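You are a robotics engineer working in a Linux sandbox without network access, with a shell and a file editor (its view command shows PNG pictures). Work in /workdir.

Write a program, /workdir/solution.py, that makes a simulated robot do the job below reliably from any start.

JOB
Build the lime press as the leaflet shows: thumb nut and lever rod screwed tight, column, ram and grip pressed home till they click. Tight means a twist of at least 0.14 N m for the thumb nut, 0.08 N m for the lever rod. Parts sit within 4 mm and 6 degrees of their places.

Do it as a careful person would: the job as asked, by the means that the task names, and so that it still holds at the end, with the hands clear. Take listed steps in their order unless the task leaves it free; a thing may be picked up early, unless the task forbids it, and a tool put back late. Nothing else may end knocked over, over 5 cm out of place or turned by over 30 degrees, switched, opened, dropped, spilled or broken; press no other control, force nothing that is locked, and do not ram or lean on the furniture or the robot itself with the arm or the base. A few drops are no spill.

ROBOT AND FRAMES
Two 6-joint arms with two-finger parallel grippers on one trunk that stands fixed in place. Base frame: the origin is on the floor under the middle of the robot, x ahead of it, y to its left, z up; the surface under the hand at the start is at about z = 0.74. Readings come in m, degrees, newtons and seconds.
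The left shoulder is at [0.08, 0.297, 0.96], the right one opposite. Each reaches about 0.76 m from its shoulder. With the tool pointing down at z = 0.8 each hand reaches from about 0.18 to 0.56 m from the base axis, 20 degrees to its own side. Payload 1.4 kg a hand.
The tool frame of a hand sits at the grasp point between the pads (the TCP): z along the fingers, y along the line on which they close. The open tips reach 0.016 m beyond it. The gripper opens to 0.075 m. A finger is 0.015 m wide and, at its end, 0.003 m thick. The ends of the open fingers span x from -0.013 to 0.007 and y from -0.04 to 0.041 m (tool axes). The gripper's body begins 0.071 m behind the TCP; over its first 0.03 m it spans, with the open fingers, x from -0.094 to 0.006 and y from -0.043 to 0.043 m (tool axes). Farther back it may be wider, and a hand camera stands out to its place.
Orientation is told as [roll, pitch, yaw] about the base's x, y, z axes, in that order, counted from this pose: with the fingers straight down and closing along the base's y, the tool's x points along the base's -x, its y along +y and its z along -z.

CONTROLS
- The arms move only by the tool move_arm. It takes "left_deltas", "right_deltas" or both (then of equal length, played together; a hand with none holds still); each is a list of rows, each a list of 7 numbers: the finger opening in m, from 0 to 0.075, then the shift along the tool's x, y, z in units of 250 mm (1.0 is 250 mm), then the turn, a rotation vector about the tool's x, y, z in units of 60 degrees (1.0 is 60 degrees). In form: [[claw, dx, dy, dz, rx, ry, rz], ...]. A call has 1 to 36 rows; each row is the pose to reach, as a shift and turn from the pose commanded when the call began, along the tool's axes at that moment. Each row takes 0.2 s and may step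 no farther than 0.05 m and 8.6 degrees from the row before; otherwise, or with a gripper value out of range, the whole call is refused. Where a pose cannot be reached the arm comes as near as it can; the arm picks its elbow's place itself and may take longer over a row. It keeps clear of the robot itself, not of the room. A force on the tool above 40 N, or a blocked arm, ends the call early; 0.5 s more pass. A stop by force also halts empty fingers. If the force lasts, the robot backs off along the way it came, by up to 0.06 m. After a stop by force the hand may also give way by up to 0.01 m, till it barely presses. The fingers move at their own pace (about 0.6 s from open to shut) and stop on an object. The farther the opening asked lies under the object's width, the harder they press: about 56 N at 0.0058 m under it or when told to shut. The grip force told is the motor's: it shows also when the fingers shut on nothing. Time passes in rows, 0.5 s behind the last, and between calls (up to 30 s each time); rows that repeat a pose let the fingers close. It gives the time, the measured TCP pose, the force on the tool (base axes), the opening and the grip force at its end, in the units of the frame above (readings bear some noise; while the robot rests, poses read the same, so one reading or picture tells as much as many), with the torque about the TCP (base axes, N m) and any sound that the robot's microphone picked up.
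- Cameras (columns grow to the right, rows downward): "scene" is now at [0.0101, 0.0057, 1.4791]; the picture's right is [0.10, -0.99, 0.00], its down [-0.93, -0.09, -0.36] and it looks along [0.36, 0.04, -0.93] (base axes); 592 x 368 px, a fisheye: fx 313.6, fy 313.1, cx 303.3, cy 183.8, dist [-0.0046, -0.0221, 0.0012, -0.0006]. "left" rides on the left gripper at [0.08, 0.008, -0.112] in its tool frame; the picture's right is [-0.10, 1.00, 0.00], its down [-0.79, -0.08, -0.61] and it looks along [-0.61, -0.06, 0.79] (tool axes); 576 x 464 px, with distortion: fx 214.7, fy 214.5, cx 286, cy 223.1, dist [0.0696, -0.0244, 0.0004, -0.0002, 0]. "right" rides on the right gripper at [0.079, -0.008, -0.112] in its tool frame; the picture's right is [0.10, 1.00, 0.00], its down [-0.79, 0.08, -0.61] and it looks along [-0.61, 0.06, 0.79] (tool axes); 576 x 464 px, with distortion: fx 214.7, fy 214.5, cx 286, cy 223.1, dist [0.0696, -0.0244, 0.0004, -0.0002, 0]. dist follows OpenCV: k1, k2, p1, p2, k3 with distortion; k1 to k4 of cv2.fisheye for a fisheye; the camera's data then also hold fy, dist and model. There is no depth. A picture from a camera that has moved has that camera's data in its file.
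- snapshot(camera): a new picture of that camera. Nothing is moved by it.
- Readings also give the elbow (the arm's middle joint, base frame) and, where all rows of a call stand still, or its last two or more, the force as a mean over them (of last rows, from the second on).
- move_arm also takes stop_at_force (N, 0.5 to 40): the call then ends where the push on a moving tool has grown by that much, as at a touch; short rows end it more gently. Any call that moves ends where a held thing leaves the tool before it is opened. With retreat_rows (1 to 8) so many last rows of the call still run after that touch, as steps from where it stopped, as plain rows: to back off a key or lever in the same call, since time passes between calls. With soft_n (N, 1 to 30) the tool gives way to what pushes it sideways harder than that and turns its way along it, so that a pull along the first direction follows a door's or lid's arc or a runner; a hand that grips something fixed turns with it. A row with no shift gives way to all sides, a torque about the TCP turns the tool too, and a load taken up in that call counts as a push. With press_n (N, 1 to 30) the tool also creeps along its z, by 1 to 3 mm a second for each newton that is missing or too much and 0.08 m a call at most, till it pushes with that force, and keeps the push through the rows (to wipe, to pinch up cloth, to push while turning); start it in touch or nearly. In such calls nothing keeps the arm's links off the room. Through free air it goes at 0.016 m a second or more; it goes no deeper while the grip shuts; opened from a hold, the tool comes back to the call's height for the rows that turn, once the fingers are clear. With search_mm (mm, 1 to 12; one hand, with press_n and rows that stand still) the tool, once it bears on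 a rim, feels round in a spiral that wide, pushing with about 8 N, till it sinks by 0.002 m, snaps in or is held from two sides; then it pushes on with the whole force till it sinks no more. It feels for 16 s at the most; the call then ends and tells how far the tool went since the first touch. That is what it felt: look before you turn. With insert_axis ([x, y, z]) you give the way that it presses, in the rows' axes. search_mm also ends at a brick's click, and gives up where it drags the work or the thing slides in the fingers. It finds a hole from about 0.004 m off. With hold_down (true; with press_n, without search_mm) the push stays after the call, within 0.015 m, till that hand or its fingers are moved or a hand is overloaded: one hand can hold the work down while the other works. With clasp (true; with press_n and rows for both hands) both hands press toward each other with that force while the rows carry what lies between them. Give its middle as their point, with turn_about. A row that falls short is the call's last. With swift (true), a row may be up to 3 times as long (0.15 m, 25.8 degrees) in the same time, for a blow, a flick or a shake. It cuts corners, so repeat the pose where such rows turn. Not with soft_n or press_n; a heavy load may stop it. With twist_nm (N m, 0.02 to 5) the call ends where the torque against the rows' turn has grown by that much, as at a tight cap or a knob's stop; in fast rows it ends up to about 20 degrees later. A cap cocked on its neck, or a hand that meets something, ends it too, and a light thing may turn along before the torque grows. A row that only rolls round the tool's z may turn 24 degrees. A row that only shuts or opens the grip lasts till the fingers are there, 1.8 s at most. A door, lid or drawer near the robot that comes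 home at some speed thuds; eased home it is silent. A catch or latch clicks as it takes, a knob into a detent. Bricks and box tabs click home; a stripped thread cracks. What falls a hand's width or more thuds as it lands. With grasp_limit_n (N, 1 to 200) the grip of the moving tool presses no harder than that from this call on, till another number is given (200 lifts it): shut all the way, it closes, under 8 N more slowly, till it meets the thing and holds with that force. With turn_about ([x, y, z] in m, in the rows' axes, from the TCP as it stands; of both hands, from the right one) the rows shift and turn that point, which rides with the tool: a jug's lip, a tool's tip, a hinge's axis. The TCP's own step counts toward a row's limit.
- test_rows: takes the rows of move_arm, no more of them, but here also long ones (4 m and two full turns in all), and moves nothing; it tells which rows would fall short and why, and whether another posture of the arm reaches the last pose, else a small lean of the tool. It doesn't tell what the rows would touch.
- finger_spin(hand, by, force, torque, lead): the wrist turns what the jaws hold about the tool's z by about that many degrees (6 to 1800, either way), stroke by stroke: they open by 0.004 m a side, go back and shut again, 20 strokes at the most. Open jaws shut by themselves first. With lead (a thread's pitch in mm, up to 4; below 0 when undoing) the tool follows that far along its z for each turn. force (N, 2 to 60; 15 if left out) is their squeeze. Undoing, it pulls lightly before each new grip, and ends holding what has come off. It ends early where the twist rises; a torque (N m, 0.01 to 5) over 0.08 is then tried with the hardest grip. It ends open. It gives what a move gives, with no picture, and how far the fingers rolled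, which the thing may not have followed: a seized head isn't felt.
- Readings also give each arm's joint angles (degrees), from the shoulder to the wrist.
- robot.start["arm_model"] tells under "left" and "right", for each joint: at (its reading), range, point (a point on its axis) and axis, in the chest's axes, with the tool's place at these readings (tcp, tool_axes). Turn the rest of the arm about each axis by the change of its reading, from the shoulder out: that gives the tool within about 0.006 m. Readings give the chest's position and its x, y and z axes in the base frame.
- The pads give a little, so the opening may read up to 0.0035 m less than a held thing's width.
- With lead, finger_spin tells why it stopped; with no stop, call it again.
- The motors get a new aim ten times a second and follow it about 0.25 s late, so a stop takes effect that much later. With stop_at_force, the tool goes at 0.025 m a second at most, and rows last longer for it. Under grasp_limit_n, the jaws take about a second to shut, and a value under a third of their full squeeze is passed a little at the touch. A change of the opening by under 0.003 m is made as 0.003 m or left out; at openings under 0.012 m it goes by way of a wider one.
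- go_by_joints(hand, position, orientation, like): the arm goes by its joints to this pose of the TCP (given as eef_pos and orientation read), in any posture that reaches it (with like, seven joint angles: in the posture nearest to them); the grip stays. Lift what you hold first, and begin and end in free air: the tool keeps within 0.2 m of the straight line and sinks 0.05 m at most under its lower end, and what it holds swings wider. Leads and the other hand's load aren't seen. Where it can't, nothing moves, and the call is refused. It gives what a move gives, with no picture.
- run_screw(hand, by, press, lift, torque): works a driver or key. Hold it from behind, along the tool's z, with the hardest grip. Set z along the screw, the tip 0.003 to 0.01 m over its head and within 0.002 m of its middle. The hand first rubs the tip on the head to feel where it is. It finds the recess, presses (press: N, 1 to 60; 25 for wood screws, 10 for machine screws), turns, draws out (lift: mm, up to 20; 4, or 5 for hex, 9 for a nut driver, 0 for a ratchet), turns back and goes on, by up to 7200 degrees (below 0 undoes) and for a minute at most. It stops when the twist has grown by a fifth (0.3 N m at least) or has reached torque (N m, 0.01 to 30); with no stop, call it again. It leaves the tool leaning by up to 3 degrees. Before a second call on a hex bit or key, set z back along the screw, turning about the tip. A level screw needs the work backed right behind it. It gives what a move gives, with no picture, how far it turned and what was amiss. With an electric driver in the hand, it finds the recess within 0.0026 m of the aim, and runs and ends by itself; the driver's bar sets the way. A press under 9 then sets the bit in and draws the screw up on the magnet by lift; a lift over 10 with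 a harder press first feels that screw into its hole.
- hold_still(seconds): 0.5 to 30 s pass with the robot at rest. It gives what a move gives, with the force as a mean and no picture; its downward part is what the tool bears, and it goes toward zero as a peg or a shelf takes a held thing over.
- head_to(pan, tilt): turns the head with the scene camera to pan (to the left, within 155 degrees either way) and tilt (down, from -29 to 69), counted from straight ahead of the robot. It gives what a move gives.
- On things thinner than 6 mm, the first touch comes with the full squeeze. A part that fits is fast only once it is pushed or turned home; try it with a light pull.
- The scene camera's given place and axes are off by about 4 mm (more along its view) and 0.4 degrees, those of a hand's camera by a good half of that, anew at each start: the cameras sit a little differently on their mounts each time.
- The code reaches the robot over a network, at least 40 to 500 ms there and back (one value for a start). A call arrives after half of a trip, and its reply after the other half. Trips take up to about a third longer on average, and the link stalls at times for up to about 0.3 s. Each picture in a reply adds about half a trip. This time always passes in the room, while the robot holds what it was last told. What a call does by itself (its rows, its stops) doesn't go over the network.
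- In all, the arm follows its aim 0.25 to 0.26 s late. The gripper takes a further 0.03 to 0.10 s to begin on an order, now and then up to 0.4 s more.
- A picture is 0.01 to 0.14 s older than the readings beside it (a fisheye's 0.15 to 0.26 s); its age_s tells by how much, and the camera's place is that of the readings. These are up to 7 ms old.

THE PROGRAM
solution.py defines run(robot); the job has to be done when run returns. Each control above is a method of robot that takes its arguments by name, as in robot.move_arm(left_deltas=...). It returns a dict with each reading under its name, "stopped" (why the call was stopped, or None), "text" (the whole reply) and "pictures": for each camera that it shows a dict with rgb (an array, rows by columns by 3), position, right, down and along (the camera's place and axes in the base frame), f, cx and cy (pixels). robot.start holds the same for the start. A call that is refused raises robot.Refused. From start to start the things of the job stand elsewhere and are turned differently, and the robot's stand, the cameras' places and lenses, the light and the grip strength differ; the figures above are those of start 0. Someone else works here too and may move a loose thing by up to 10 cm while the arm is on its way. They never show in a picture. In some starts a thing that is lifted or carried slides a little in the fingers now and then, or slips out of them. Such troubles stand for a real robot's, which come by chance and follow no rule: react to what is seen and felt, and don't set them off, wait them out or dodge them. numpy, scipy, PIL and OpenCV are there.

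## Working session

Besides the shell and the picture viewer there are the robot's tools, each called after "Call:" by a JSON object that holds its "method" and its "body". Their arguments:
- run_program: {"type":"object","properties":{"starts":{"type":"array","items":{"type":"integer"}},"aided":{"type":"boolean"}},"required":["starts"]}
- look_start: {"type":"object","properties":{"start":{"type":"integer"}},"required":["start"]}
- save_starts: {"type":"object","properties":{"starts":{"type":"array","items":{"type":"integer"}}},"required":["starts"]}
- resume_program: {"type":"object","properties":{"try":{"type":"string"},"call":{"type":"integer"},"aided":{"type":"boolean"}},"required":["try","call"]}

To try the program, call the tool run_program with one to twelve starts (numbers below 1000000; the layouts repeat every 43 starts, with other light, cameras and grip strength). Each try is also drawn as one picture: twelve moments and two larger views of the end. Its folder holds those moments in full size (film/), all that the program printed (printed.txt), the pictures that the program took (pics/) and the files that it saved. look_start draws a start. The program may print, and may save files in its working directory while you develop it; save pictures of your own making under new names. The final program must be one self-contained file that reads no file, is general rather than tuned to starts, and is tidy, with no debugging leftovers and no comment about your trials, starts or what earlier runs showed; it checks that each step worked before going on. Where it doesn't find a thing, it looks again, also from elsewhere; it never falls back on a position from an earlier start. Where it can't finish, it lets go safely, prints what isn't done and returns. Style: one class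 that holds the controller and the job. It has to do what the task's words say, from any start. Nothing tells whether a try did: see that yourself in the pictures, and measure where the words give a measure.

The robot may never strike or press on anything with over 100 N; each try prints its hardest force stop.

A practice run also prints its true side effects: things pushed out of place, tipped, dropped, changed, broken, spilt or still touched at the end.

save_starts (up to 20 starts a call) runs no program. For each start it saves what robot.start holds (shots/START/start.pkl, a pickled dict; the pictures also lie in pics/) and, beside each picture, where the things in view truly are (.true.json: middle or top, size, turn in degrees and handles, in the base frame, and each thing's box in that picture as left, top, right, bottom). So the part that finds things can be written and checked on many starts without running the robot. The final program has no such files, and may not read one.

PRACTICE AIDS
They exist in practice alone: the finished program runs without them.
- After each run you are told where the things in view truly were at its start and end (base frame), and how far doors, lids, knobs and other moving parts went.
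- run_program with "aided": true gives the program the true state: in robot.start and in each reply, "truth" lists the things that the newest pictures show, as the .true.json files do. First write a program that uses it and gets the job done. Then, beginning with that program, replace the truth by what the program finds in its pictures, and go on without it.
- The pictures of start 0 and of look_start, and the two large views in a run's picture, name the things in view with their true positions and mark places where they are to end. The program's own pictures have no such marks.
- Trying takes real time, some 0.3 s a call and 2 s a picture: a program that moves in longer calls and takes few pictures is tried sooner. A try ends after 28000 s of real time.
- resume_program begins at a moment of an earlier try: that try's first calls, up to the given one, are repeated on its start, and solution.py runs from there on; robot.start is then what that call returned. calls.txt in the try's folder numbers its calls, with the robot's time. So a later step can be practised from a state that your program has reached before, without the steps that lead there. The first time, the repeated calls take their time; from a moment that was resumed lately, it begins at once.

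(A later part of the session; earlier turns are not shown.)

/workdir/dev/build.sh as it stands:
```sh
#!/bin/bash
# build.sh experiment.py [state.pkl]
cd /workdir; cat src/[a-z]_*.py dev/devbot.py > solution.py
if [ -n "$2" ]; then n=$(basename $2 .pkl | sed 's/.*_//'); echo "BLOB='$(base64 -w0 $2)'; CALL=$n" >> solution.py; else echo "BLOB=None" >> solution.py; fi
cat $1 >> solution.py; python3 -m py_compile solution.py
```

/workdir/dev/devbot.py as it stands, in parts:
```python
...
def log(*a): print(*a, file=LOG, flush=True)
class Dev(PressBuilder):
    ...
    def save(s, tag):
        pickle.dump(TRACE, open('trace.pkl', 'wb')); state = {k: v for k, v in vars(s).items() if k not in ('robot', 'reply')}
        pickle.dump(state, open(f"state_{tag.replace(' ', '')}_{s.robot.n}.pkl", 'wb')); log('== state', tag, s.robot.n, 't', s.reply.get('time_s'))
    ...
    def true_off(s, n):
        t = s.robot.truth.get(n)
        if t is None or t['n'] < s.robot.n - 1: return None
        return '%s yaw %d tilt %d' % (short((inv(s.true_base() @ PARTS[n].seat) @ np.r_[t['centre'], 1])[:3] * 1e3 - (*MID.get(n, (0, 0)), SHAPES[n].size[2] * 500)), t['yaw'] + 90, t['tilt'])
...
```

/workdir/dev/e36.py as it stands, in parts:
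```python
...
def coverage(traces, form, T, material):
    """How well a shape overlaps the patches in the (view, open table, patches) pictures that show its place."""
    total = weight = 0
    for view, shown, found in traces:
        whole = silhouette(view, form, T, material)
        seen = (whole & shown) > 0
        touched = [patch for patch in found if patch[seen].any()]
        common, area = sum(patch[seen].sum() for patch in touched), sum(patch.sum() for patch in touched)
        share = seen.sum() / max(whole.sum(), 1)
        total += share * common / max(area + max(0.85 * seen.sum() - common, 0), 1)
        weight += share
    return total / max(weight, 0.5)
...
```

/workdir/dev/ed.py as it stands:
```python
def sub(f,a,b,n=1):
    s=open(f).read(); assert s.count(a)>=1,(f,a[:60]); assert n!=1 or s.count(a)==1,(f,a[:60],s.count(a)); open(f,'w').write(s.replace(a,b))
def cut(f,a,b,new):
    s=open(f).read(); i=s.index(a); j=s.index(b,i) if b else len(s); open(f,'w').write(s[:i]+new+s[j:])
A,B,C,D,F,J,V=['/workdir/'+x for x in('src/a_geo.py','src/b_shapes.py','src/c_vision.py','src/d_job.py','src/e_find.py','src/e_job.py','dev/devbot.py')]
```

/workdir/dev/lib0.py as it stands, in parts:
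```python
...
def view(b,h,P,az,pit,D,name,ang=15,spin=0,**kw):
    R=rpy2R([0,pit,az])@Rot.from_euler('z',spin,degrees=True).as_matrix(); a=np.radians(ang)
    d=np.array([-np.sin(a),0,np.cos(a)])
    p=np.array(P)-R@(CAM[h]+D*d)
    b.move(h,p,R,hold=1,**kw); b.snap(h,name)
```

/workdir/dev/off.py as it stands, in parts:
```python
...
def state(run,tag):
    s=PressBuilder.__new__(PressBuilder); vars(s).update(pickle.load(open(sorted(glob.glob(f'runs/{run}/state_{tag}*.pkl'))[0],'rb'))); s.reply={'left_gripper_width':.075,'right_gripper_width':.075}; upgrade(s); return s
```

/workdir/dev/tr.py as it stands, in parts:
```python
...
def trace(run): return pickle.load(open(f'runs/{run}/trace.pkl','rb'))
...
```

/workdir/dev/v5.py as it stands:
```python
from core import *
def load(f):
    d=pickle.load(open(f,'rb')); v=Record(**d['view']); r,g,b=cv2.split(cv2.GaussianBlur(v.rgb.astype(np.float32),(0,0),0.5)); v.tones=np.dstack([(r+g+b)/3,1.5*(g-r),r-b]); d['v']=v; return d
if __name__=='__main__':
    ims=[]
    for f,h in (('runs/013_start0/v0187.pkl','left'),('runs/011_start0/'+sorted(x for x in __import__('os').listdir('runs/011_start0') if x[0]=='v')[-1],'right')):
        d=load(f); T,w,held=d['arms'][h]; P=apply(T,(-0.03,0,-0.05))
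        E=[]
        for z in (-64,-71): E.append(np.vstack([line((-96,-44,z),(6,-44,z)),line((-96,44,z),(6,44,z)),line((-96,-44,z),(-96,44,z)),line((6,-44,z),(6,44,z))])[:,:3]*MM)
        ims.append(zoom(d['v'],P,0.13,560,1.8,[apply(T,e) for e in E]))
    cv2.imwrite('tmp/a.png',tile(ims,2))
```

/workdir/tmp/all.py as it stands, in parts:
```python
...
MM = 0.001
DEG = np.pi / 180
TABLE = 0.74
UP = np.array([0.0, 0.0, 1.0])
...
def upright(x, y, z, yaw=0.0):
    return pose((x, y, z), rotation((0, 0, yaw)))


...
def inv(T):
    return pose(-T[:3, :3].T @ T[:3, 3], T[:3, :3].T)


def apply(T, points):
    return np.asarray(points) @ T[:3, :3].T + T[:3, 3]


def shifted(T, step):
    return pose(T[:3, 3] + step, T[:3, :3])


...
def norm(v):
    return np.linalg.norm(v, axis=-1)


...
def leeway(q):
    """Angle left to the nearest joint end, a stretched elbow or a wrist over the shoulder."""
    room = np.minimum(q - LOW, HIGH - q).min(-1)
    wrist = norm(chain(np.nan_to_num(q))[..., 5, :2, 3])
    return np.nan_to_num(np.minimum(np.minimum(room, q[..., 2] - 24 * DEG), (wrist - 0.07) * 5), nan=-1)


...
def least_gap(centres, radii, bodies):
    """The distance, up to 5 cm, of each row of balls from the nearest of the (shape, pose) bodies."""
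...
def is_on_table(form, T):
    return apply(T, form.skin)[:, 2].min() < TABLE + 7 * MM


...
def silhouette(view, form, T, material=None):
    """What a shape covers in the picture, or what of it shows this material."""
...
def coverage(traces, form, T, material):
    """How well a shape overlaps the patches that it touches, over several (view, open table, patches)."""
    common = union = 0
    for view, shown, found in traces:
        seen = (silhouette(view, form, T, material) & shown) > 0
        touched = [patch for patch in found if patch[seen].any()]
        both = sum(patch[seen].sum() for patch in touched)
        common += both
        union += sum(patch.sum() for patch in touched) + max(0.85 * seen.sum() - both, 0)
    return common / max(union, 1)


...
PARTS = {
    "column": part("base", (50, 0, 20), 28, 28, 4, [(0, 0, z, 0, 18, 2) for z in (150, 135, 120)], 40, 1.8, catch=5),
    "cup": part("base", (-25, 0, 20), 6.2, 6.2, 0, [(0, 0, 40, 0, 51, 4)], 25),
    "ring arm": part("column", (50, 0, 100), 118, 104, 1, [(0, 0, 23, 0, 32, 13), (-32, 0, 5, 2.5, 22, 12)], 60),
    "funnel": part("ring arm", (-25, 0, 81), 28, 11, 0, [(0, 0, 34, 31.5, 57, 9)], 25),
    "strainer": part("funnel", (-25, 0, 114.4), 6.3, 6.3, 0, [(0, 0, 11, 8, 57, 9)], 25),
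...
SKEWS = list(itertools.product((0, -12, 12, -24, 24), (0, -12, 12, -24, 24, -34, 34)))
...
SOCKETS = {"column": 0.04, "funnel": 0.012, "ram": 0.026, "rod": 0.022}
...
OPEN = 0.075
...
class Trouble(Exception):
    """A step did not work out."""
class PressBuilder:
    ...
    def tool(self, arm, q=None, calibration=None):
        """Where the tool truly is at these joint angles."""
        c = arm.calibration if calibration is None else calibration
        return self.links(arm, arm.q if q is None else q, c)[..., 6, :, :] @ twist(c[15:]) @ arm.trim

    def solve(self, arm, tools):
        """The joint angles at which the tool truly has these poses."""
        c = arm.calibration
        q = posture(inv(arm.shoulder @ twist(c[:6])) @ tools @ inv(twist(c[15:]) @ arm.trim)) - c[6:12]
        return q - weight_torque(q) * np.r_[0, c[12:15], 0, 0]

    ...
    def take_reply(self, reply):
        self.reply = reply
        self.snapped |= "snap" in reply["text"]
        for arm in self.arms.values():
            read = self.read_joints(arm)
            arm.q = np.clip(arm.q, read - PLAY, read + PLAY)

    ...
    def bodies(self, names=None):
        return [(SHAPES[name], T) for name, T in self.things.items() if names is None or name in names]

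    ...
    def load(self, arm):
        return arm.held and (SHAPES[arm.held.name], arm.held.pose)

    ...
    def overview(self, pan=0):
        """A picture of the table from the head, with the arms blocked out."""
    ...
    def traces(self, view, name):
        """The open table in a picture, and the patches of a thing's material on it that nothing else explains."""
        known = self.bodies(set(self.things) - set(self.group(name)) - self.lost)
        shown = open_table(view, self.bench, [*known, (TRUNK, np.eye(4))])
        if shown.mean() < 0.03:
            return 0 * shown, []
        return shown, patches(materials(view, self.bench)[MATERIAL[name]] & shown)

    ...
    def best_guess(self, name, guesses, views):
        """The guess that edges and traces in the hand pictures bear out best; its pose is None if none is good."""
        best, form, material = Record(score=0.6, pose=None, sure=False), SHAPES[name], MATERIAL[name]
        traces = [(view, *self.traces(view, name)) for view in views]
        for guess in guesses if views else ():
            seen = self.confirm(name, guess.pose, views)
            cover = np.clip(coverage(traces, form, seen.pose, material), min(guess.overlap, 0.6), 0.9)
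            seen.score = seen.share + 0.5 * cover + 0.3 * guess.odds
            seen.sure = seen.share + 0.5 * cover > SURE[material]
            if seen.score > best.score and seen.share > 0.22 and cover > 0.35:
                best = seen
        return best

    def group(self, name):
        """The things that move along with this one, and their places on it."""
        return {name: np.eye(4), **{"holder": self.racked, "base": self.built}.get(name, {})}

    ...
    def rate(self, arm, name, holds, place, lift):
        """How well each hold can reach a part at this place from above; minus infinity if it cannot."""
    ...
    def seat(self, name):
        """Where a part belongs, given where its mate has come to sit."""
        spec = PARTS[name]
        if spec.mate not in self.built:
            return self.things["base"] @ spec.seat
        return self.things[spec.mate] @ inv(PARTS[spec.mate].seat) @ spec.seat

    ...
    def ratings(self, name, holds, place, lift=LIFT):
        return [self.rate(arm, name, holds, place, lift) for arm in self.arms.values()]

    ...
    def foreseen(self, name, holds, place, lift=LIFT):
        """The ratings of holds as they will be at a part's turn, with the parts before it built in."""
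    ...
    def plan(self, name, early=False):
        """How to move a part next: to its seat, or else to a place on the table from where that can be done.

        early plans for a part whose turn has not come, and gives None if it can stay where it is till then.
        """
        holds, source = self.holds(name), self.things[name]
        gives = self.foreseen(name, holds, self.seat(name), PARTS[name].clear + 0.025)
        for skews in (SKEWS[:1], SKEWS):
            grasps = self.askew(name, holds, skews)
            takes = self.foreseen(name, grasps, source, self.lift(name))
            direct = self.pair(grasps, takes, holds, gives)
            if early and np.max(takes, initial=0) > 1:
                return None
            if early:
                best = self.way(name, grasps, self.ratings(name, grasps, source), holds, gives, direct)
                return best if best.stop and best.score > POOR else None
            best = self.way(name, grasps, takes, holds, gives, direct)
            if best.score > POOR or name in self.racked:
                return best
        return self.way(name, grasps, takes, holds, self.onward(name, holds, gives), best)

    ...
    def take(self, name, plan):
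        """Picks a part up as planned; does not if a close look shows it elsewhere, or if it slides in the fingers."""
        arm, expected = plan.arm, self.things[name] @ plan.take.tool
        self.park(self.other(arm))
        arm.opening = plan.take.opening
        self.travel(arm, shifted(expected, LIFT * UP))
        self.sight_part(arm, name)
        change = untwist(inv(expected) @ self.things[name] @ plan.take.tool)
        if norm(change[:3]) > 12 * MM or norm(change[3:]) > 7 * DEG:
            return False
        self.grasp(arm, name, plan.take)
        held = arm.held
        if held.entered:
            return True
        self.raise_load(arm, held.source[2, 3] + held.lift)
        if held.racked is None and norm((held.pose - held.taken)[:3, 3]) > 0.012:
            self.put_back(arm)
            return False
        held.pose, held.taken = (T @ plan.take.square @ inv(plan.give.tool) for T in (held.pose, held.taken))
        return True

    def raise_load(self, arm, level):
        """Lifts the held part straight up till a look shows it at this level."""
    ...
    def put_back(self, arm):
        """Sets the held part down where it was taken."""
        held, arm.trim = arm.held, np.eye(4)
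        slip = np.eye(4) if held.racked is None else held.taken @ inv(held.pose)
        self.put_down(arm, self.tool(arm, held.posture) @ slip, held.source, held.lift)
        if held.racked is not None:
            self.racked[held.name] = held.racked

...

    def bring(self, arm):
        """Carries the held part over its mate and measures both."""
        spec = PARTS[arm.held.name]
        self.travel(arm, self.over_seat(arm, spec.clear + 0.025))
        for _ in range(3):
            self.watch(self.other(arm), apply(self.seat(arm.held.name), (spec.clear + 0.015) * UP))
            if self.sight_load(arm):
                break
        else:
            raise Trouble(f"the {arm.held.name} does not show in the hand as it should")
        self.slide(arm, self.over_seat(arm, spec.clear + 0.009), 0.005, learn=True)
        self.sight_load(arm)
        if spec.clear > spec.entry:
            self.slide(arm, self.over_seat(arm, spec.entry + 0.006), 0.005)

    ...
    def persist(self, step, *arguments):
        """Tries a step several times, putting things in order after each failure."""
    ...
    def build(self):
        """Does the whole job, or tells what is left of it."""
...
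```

View /workdir/tmp/a.png

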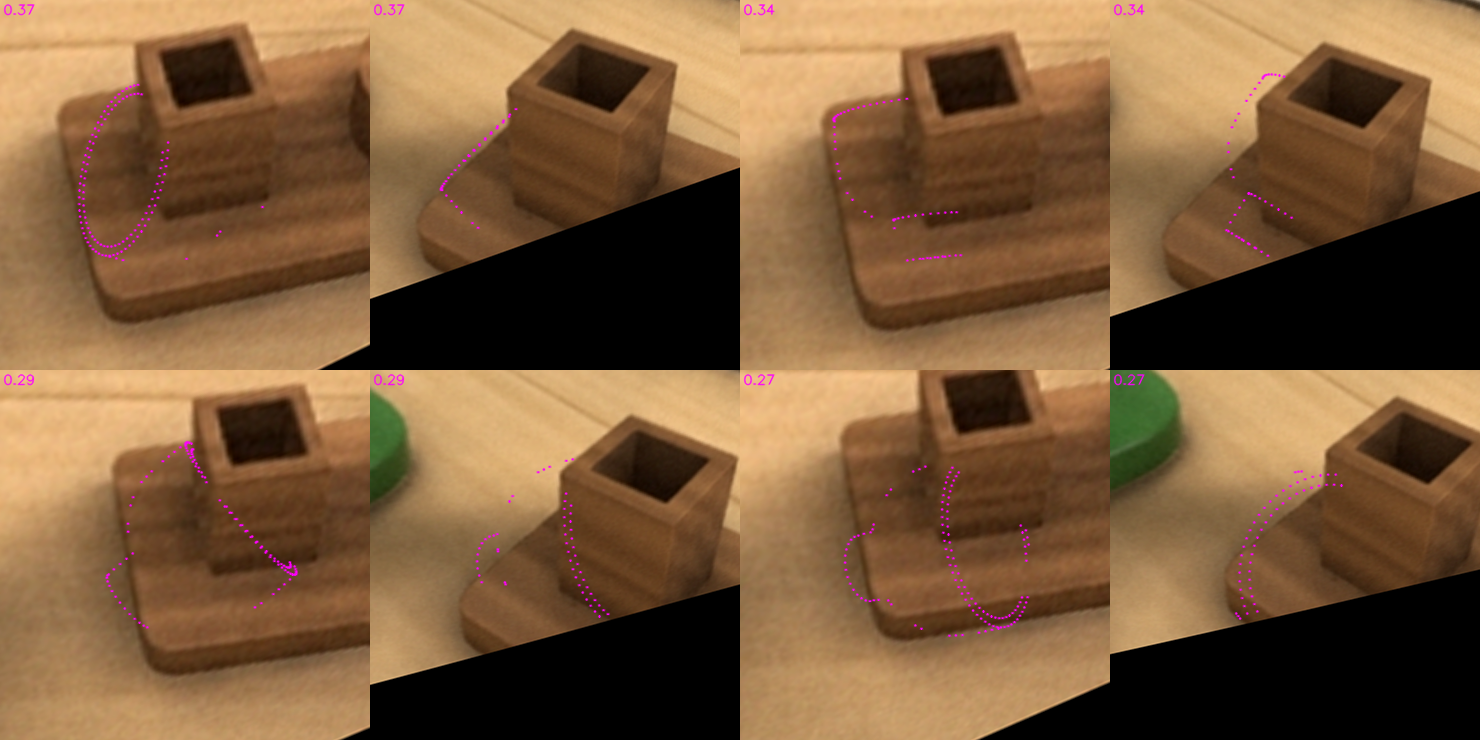

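```bash
cd /workdir && export OMP_NUM_THREADS=1 OPENBLAS_NUM_THREADS=1 && cat > dev/e40.py <<'EOF'
from ed import *
sub(F,'''        traces = [(view, *self.traces(view, name)) for view in views]
''','''        traces = [(view, *self.traces(view, name)) for view in views]
        stands = self.bodies({"base", "holder"} - {name} - self.lost)
''')
sub(F,'''            if seen.score > best.score and seen.share > 0.22 and cover > 0.35:
''','''            gap = least_gap(apply(seen.pose, form.skin)[None], 0, stands)[0] * is_on_table(form, seen.pose)
            if seen.score > best.score and seen.share > 0.22 and cover > 0.35 and gap > -5 * MM:
''')
sub(C,'''        seen = (silhouette(view, form, T, material) & shown) > 0
''','''        whole = silhouette(view, form, T, material)
        seen = (whole & shown) > 0
''')
sub(C,'''max(0.85 * seen.sum() - both, 0)
''','''max(0.85 * max(seen.sum(), 0.3 * (whole & view.free).sum()) - both, 0)
''')
sub(C,'''        common += both
        union += sum(patch.sum() for patch in touched) + max(0.85 * max(seen.sum(), 0.3 * (whole & view.free).sum()) - both, 0)
''','''        expected = 0.85 * max(seen.sum(), 0.3 * (whole & view.free).sum())
        common += both
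        union += sum(patch.sum() for patch in touched) + max(expected - both, 0)
''')
sub(J,'''            return True
        self.raise_load(arm, held.source[2, 3] + held.lift)
''','''            return True
        held.pose = held.taken = held.taken @ plan.take.square @ inv(plan.give.tool)
        self.raise_load(arm, held.source[2, 3] + held.lift)
''')
sub(J,'''        held.pose, held.taken = (T @ plan.take.square @ inv(plan.give.tool) for T in (held.pose, held.taken))
''','')
sub(J,'''    def bring(self, arm):
        """Carries the held part over its mate and measures both."""
        spec = PARTS[arm.held.name]
''','''    def choose_turn(self, arm):
        """Of the ways in which the held part fits its seat, settles on the one that the arm now reaches best."""
        held, spec = arm.held, PARTS[arm.held.name]
        turns = [upright(0, 0, 0, a * DEG) for a in range(0, 360, 360 // spec.symmetry if spec.symmetry else 15)]
        holds = [Record(tool=inv(held.pose @ T), opening=min(OPEN, held.width + 0.02), cost=0) for T in turns]
        turn = turns[np.argmax(self.rate(arm, held.name, holds, self.seat(held.name), spec.clear + 0.025))]
        held.pose, held.taken = held.pose @ turn, held.taken @ turn

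    def bring(self, arm):
        """Carries the held part over its mate and measures both."""
        spec = PARTS[arm.held.name]
        self.choose_turn(arm)
''')
EOF
cd dev && python3 e40.py && cd .. && cat dev/mc.py && cat > dev/r25.py <<'EOF'
from off import *
for run in sorted(glob.glob('runs/03[012]*')):
    s=state(run[5:],'survey'); s.mishaps=[]; out=[]
    for name,slip in (('column',0.048),('rod',0.03),('ram',0.008),('funnel',0.008)):
        p=s.plan(name); arm=p.arm
        top=leeway(s.solve(arm,shifted(s.things[name]@p.take.tool,(SOCKETS[name]+slip+0.008)*UP)))/DEG
        holds=[Record(tool=upright(0,0,slip,a*DEG)@p.give.tool,opening=p.give.opening,cost=0) for a in range(0,360,90 if name=='column' else 15)]
        r=s.foreseen(name,holds,s.seat(name),PARTS[name].clear+0.025)[arm.side=='right']
        out.append('%s %s %s top %.0f seat %.1f'%(name,arm.side[0],p.take.kind[:2],top,r.max()))
    print(run[5:],' | '.join(out))
EOF
python3 dev/r25.py
```

```text
"""planner on shuffled layouts"""
from off import *
def world(seed):
    rnd=np.random.default_rng(seed); runs=sorted({f.split('/')[1] for f in glob.glob('runs/02[89]_*/state_survey*')})
    s=state(runs[seed%len(runs)],'survey'); names=list(LOOSE[1:]); s.clutter=s.clutter[:1]
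    if any(n not in s.things for n in names): return None
    spots=[apply(s.things[n],SHAPES[n].middle) for n in names]
    for _ in range(200):
        for n in names: s.things.pop(n,0)
        for n,k in zip(names,rnd.permutation(8)):
            for _ in range(10):
                p=spots[k][:2]+rnd.normal(0,(0.006,0.02)); p[0]=max(p[0],.205)
                T=upright(*p,0,rnd.uniform(0,6.28))@resting_poses(SHAPES[n],PARTS[n].symmetry)[n=='grip']
                if min(distance(f.solids,apply(inv(P)@T,SHAPES[n].skin)).min() for f,P in s.bodies())>0.025: s.things[n]=T; break
            else: break
        else: return s
def plans(s):
    out=[]
    for n in PARTS:
        if n not in s.racked:
            b=s.plan(n,True)
            if b: s.things[n]=b.stop.rest
    for n in PARTS:
        if n not in s.racked:
            b=s.plan(n); c=apply(s.things[n],SHAPES[n].middle)*1e3; T=s.things[n]
            yaw=np.arctan2(T[1,2],T[0,2]) if n=='grip' else yaw_of(T)
            if b.score<0 or not np.allclose(b.take.tool,b.take.square): out.append('%s(%d,%d,%d) %.1f %s'%(n,c[0],c[1],yaw/DEG,b.score,(b.take.kind,short(untwist(T@b.take.tool@inv(T@b.take.square))[3:]/DEG),b.stop is not None) if np.isfinite(b.score) else ''))
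        s.things[n]=s.seat(n); s.built[n]=PARTS[n].seat; s.racked.pop(n,0)
    return out
if __name__=='__main__':
    for seed in (range(int(sys.argv[1]),int(sys.argv[2])) if len(sys.argv)==3 else map(int,sys.argv[1:])):
        s=world(seed)
        if s:
            o=plans(s)
            if o: print(seed,'base',short(s.things['base'][:2,3]*1e3),'; '.join(o),flush=True)
030_start18 column r (2, 35) top 46 seat 1.1 | rod r (0, 35) top 30 seat 1.9 | ram r (0, 35) top 36 seat 1.9 | funnel r (0, 25) top 45 seat 1.6
030_start19 column r (0, 35) top 32 seat -inf | rod r (0, 35) top 40 seat 1.8 | ram r (0, 35) top 35 seat 1.8 | funnel r (0, 25) top 31 seat 1.6
030_start44 column l (1, 35) top 21 seat 1.9 | rod l (0, 45) top 34 seat 1.8 | ram r (0, 45) top 46 seat 1.8 | funnel l (0, 35) top 38 seat 1.5
030_start45 column r (0, 25) top 27 seat 1.5 | rod r (0, 25) top 56 seat 1.7 | ram r (0, 35) top 33 seat 1.9 | funnel r (0, 25) top 38 seat 1.6
030_start46 column l (0, 35) top 31 seat 1.9 | rod l (0, 35) top 26 seat 1.9 | ram l (0, 35) top 32 seat 1.9 | funnel l (0, 25) top 31 seat 1.6
030_start47 column r (1, 35) top 40 seat -inf | rod r (0, 35) top 36 seat 1.9 | ram r (0, 35) top 39 seat 1.9 | funnel r (0, 25) top 37 seat 1.6
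030_start51 column r (1, 55) top 32 seat 1.0 | rod r (0, 45) top 30 seat 1.6 | ram r (0, 45) top 50 seat 1.6 | funnel r (0, 35) top 34 seat 1.5
030_start52 column l (0, 65) top 32 seat 1.6 | rod r (0, 55) top 30 seat 1.6 | ram r (0, 55) top 40 seat 1.6 | funnel l (0, 55) top 41 seat 1.3
030_start54 column r (0, 35) top 42 seat 1.6 | rod r (0, 35) top 34 seat 1.9 | ram r (0, 35) top 43 seat 1.9 | funnel r (0, 25) top 26 seat 1.6
030_start57 column l (1, 45) top 21 seat 1.8 | rod l (0, 55) top 27 seat 1.7 | ram l (0, 55) top 33 seat 1.7 | funnel r (0, 45) top 30 seat 1.4
030_start60 column r (0, 35) top 44 seat 1.8 | rod r (0, 35) top 27 seat 1.9 | ram r (0, 35) top 33 seat 1.9 | funnel r (0, 25) top 41 seat 1.6
030_start7 column r (1, 55) top 59 seat 0.9 | rod r (0, 45) top 33 seat 1.5 | ram r (0, 45) top 28 seat 1.5 | funnel r (0, 35) top 51 seat 1.5
031_start101 column r (0, 45) top 54 seat 1.8 | rod r (0, 35) top 29 seat 1.8 | ram r (0, 35) top 33 seat 1.8 | funnel r (0, 25) top 36 seat 1.6
031_start102 column r (0, 25) top 34 seat 1.6 | rod r (0, 25) top 61 seat 1.8 | ram r (0, 35) top 26 seat 1.9 | funnel r (0, 25) top 40 seat 1.6
031_start44 column l (1, 35) top 22 seat 1.9 | rod l (0, 45) top 34 seat 1.8 | ram r (0, 45) top 45 seat 1.8 | funnel l (0, 35) top 38 seat 1.5
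031_start54 column r (0, 35) top 42 seat 1.6 | rod r (0, 35) top 33 seat 1.9 | ram r (0, 35) top 43 seat 1.9 | funnel r (0, 25) top 45 seat 1.6
031_start7 column r (1, 55) top 59 seat 0.9 | rod r (0, 45) top 33 seat 1.5 | ram r (0, 45) top 28 seat 1.5 | funnel r (0, 35) top 51 seat 1.5
031_start86 column r (0, 25) top 29 seat 1.7 | rod r (0, 25) top 58 seat 1.8 | ram r (0, 35) top 39 seat 1.9 | funnel r (0, 25) top 48 seat 1.6
031_start91 column r (0, 35) top 45 seat 1.7 | rod r (0, 35) top 51 seat 1.9 | ram r (0, 35) top 47 seat 1.9 | funnel r (0, 25) top 54 seat 1.6
031_start92 column l (2, 35) top 23 seat 1.9 | rod r (0, 45) top 28 seat 1.8 | ram r (0, 45) top 34 seat 1.8 | funnel l (0, 35) top 34 seat 1.5
031_start93 column r (1, 55) top 59 seat 1.0 | rod r (0, 45) top 27 seat 1.6 | ram r (0, 45) top 28 seat 1.6 | funnel r (0, 35) top 36 seat 1.5
031_start96 column r (0, 25) top 28 seat 1.4 | rod r (0, 25) top 56 seat 1.7 | ram r (0, 35) top 37 seat 1.9 | funnel r (0, 25) top 34 seat 1.6
031_start98 column l (0, 45) top 20 seat 1.8 | rod r (0, 45) top 41 seat 1.8 | ram r (0, 45) top 35 seat 1.8 | funnel l (0, 35) top 31 seat 1.5
031_start99 column r (0, 25) top 33 seat 1.6 | rod r (0, 25) top 63 seat 1.8 | ram r (0, 35) top 42 seat 1.9 | funnel r (0, 25) top 41 seat 1.6
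032_start130 column l (1, 35) top 22 seat 1.9 | rod l (0, 45) top 34 seat 1.8 | ram r (0, 45) top 45 seat 1.8 | funnel l (0, 35) top 38 seat 1.5
032_start131 column r (0, 25) top 27 seat 1.5 | rod r (0, 25) top 56 seat 1.7 | ram r (0, 35) top 34 seat 1.9 | funnel r (0, 25) top 37 seat 1.6
032_start132 column l (0, 35) top 31 seat 1.9 | rod l (0, 35) top 26 seat 1.9 | ram l (0, 35) top 32 seat 1.9 | funnel l (0, 25) top 31 seat 1.6
032_start133 column r (1, 35) top 24 seat -inf | rod r (0, 35) top 36 seat 1.9 | ram r (0, 35) top 39 seat 1.9 | funnel r (0, 25) top 37 seat 1.6
032_start138 column l (0, 65) top 22 seat 1.6 | rod r (0, 55) top 30 seat 1.6 | ram r (0, 55) top 40 seat 1.6 | funnel l (0, 55) top 32 seat 1.3
032_start140 column r (0, 35) top 42 seat 1.6 | rod r (0, 35) top 34 seat 1.9 | ram r (0, 35) top 43 seat 1.9 | funnel r (0, 25) top 26 seat 1.6
032_start143 column l (1, 45) top 19 seat 1.8 | rod l (0, 55) top 26 seat 1.7 | ram l (0, 55) top 32 seat 1.7 | funnel r (0, 45) top 30 seat 1.4
032_start146 column r (0, 35) top 44 seat 1.8 | rod r (0, 35) top 27 seat 1.9 | ram r (0, 35) top 33 seat 1.9 | funnel r (0, 25) top 40 seat 1.6
032_start147 column r (2, 35) top 46 seat 1.0 | rod r (0, 35) top 30 seat 1.9 | ram r (0, 35) top 35 seat 1.9 | funnel r (0, 25) top 33 seat 1.6
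032_start86 column r (0, 25) top 29 seat 1.7 | rod r (0, 25) top 58 seat 1.8 | ram r (0, 35) top 39 seat 1.9 | funnel r (0, 25) top 48 seat 1.6
032_start98 column l (0, 45) top 20 seat 1.8 | rod r (0, 45) top 41 seat 1.8 | ram r (0, 45) top 35 seat 1.8 | funnel l (0, 35) top 32 seat 1.5
032_start99 column r (0, 25) top 33 seat 1.6 | rod r (0, 25) top 63 seat 1.8 | ram r (0, 35) top 42 seat 1.9 | funnel r (0, 25) top 41 seat 1.6
```

```bash
cd /workdir && export OMP_NUM_THREADS=1 OPENBLAS_NUM_THREADS=1 && cat > dev/e41.py <<'EOF'
from ed import *
sub(J,'''        for skews in (SKEWS[:1], SKEWS):
''','''        if name == "column":  # It can slide far in the fingers, so height to spare is worth having.
            gives = np.maximum(np.array(gives) - 0.6, self.ratings(name, holds, self.seat(name), 0.105))
        for skews in (SKEWS[:1], SKEWS):
''')
EOF
cd dev && python3 e41.py && cd .. && python3 dev/r25.py | cut -c1-52 | awk '{print $1,$3,$4,$5,$7,$9}' | paste - - - ; cat > dev/r26.py <<'EOF'
from off import *
import re
for run in sorted(glob.glob('runs/02[6-9]*')+glob.glob('runs/03*')):
    if not os.path.exists(run+'/trace.pkl'): continue
    T=pickle.load(open(run+'/trace.pkl','rb')); L=open(run+'/log.txt').read(); out=[]
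    for m in re.finditer(r">> (\d+) \['stopped in row (\d+).*left the tool",L):
        n=int(m.group(1)); k=[i for i,t in enumerate(T) if t['n'] in (n,n+1)]
        if not k: continue
        t=T[k[0]]; p=T[k[0]-1]
        if t['held']: out.append('DROP %s row %s %s z %.0f moved %.0f'%(t['held'][0],m.group(2),t['who'],((t['tool']@t['held'][1])[2,3]-TABLE)*1e3,norm((t['tool']-p['tool'])[:3,3])*1e3))
    for m in re.finditer(r"HOLD (\d+) (\d) ([a-z ]+) slid \[(.*?)\]",L):
        v=np.array(m.group(4).split(),float)
        if norm(v[:3])>8: out.append('slid %s %.0f v%s'%(m.group(3),norm(v[:3]),m.group(2)))
    if out: print(run[5:],'; '.join(out)[:220])
EOF
python3 dev/r26.py
```

```text
030_start18 r (1, 45) 59 1.8	030_start19 r (0, 45) 52 1.8	030_start44 l (1, 35) 21 1.9
030_start45 r (0, 35) 44 1.9	030_start46 l (0, 35) 31 1.9	030_start47 l (2, 35) 22 1.9
030_start51 l (0, 65) 37 1.6	030_start52 l (0, 65) 32 1.6	030_start54 r (2, 35) 49 1.9
030_start57 l (1, 45) 21 1.8	030_start60 r (1, 35) 48 1.9	030_start7 l (0, 65) 35 1.6
031_start101 r (1, 45) 57 1.8	031_start102 r (0, 35) 48 1.9	031_start44 l (1, 35) 22 1.9
031_start54 r (2, 35) 49 1.9	031_start7 l (0, 65) 35 1.6	031_start86 r (0, 35) 45 1.9
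031_start91 r (1, 35) 48 1.9	031_start92 l (2, 35) 23 1.9	031_start93 l (0, 65) 36 1.6
031_start96 r (0, 35) 45 1.9	031_start98 l (0, 45) 20 1.8	031_start99 r (0, 35) 48 1.9
032_start130 l (1, 35) 22 1.9	032_start131 r (0, 35) 44 1.9	032_start132 l (0, 35) 31 1.9
032_start133 l (2, 35) 23 1.9	032_start138 l (0, 65) 22 1.6	032_start140 r (2, 35) 49 1.9
032_start143 l (1, 45) 19 1.8	032_start146 r (1, 35) 47 1.9	032_start147 r (1, 45) 59 1.8
032_start86 r (0, 35) 45 1.9	032_start98 l (0, 45) 20 1.8	032_start99 r (0, 35) 48 1.9
026_start2 DROP nut row 16 swing z 215 moved 16
026_start5 DROP ring arm row 6 slide z 50 moved 50
028_start48 DROP gear head row 7 slide z 57 moved 58
028_start56 DROP funnel row 6 slide z 77 moved 53
028_start6 DROP ring arm row 5 travel z 82 moved 47
028_start60 slid strainer 15 v2
029_start10 slid column 39 v1
029_start15 DROP grip row 4 slide z 16 moved 6; slid grip 13 v1
029_start18 DROP nut row 12 travel z 47 moved 76
029_start19 DROP ring arm row 7 slide z 57 moved 57; DROP ring arm row 3 travel z 93 moved 78; slid strainer 14 v2; slid dome 10 v2
029_start48 slid strainer 12 v2
029_start56 DROP nut row 5 slide z 40 moved 40
029_start6 DROP ram row 6 slide z 59 moved 47; slid grip 9 v1
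029_start60 slid column 37 v1; slid strainer 16 v2
030_start18 slid grip 10 v1
030_start19 DROP dome row 7 slide z 58 moved 58
030_start47 DROP ring arm row 17 travel z 57 moved 159; slid cup 18 v1
031_start54 slid grip 13 v1
031_start86 DROP dome row 7 slide z 58 moved 58
031_start93 slid grip 19 v1; slid grip 19 v1
031_start99 DROP funnel row 6 slide z 72 moved 48
032_start131 DROP ring arm row 6 slide z 50 moved 50
032_start138 DROP funnel row 14 travel z 145 moved 121; DROP dome row 7 slide z 54 moved 54
032_start143 slid column 46 v1
032_start86 DROP dome row 7 slide z 57 moved 57
032_start99 DROP gear head row 6 slide z 47 moved 47
```

```bash
cd /workdir && export OMP_NUM_THREADS=1 OPENBLAS_NUM_THREADS=1 && cat > dev/x14.py <<'EOF'
class Dropper(Dev):
    def send(s, arm, aims, **options):
        who = [sys._getframe(k).f_code.co_name for k in (2, 3)]
        mode = s.drops.get(arm.held.name) if arm.held and not arm.opening else None
        if mode == 'lift' and who[1] == 'raise_load' or mode == 'carry' and who[0] == 'travel' and len(aims) > 6:
            n = arm.held.name; del s.drops[n]
            k = max(2, int(len(aims) * (s.dice.uniform(0.5, 0.9) if mode == 'lift' else s.dice.uniform(0.1, 0.45))))
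            super().send(arm, aims[:k]); arm.opening = min(OPEN, arm.held.width + 0.012)
            super().send(arm, (aims[k:] + aims[-1:] * 3)[:3]); arm.opening = 0.0
            s.take_reply(s.robot.hold_still(seconds=1.0))
            raise Trouble(f'INJECTED {mode} {n} z {((s.tool(arm) @ arm.held.pose)[2, 3] - TABLE) * 1e3:.0f}')
        return super().send(arm, aims, **options)
import io
def run(robot):
    s = Dropper(robot); s.dice = np.random.default_rng(int(robot.start['pictures']['scene']['rgb'].sum()))
    s.drops = {n: 'lift' if s.dice.random() < 0.65 else 'carry' for n in PARTS if s.dice.random() < 0.42}; plan = dict(s.drops)
    out = io.StringIO()
    with contextlib.redirect_stdout(out):
        try: s.build()
        except Exception: log(traceback.format_exc()); print('CRASH')
        for n in list(s.drops):
            try:
                log('#### fetch only', n); arm = s.persist(s.fetch, n) if s.drops.update({n: 'lift'}) is None else None
                log('#### fetched', n); s.put_back(arm)
            except Trouble as e: log('#### failed', n, e); print('Failed fetch', n, e)
            except Exception: log(traceback.format_exc()); print('CRASH')
    log(out.getvalue()); print(plan); print('\n'.join(l[:150] for l in out.getvalue().split('\n') if l.startswith(('Giv', 'CRA', 'Fail'))))
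    print('built', len(s.built), 'troubles', out.getvalue().count('Trouble')); s.save('end'); s.overview(); log('END', s.reply['time_s'], {n: s.true_off(n) for n in PARTS})
EOF
dev/build.sh dev/x14.py && rm -rf bak/src_033 && cp -r src bak/src_033
echo ok
```

```text
ok
```

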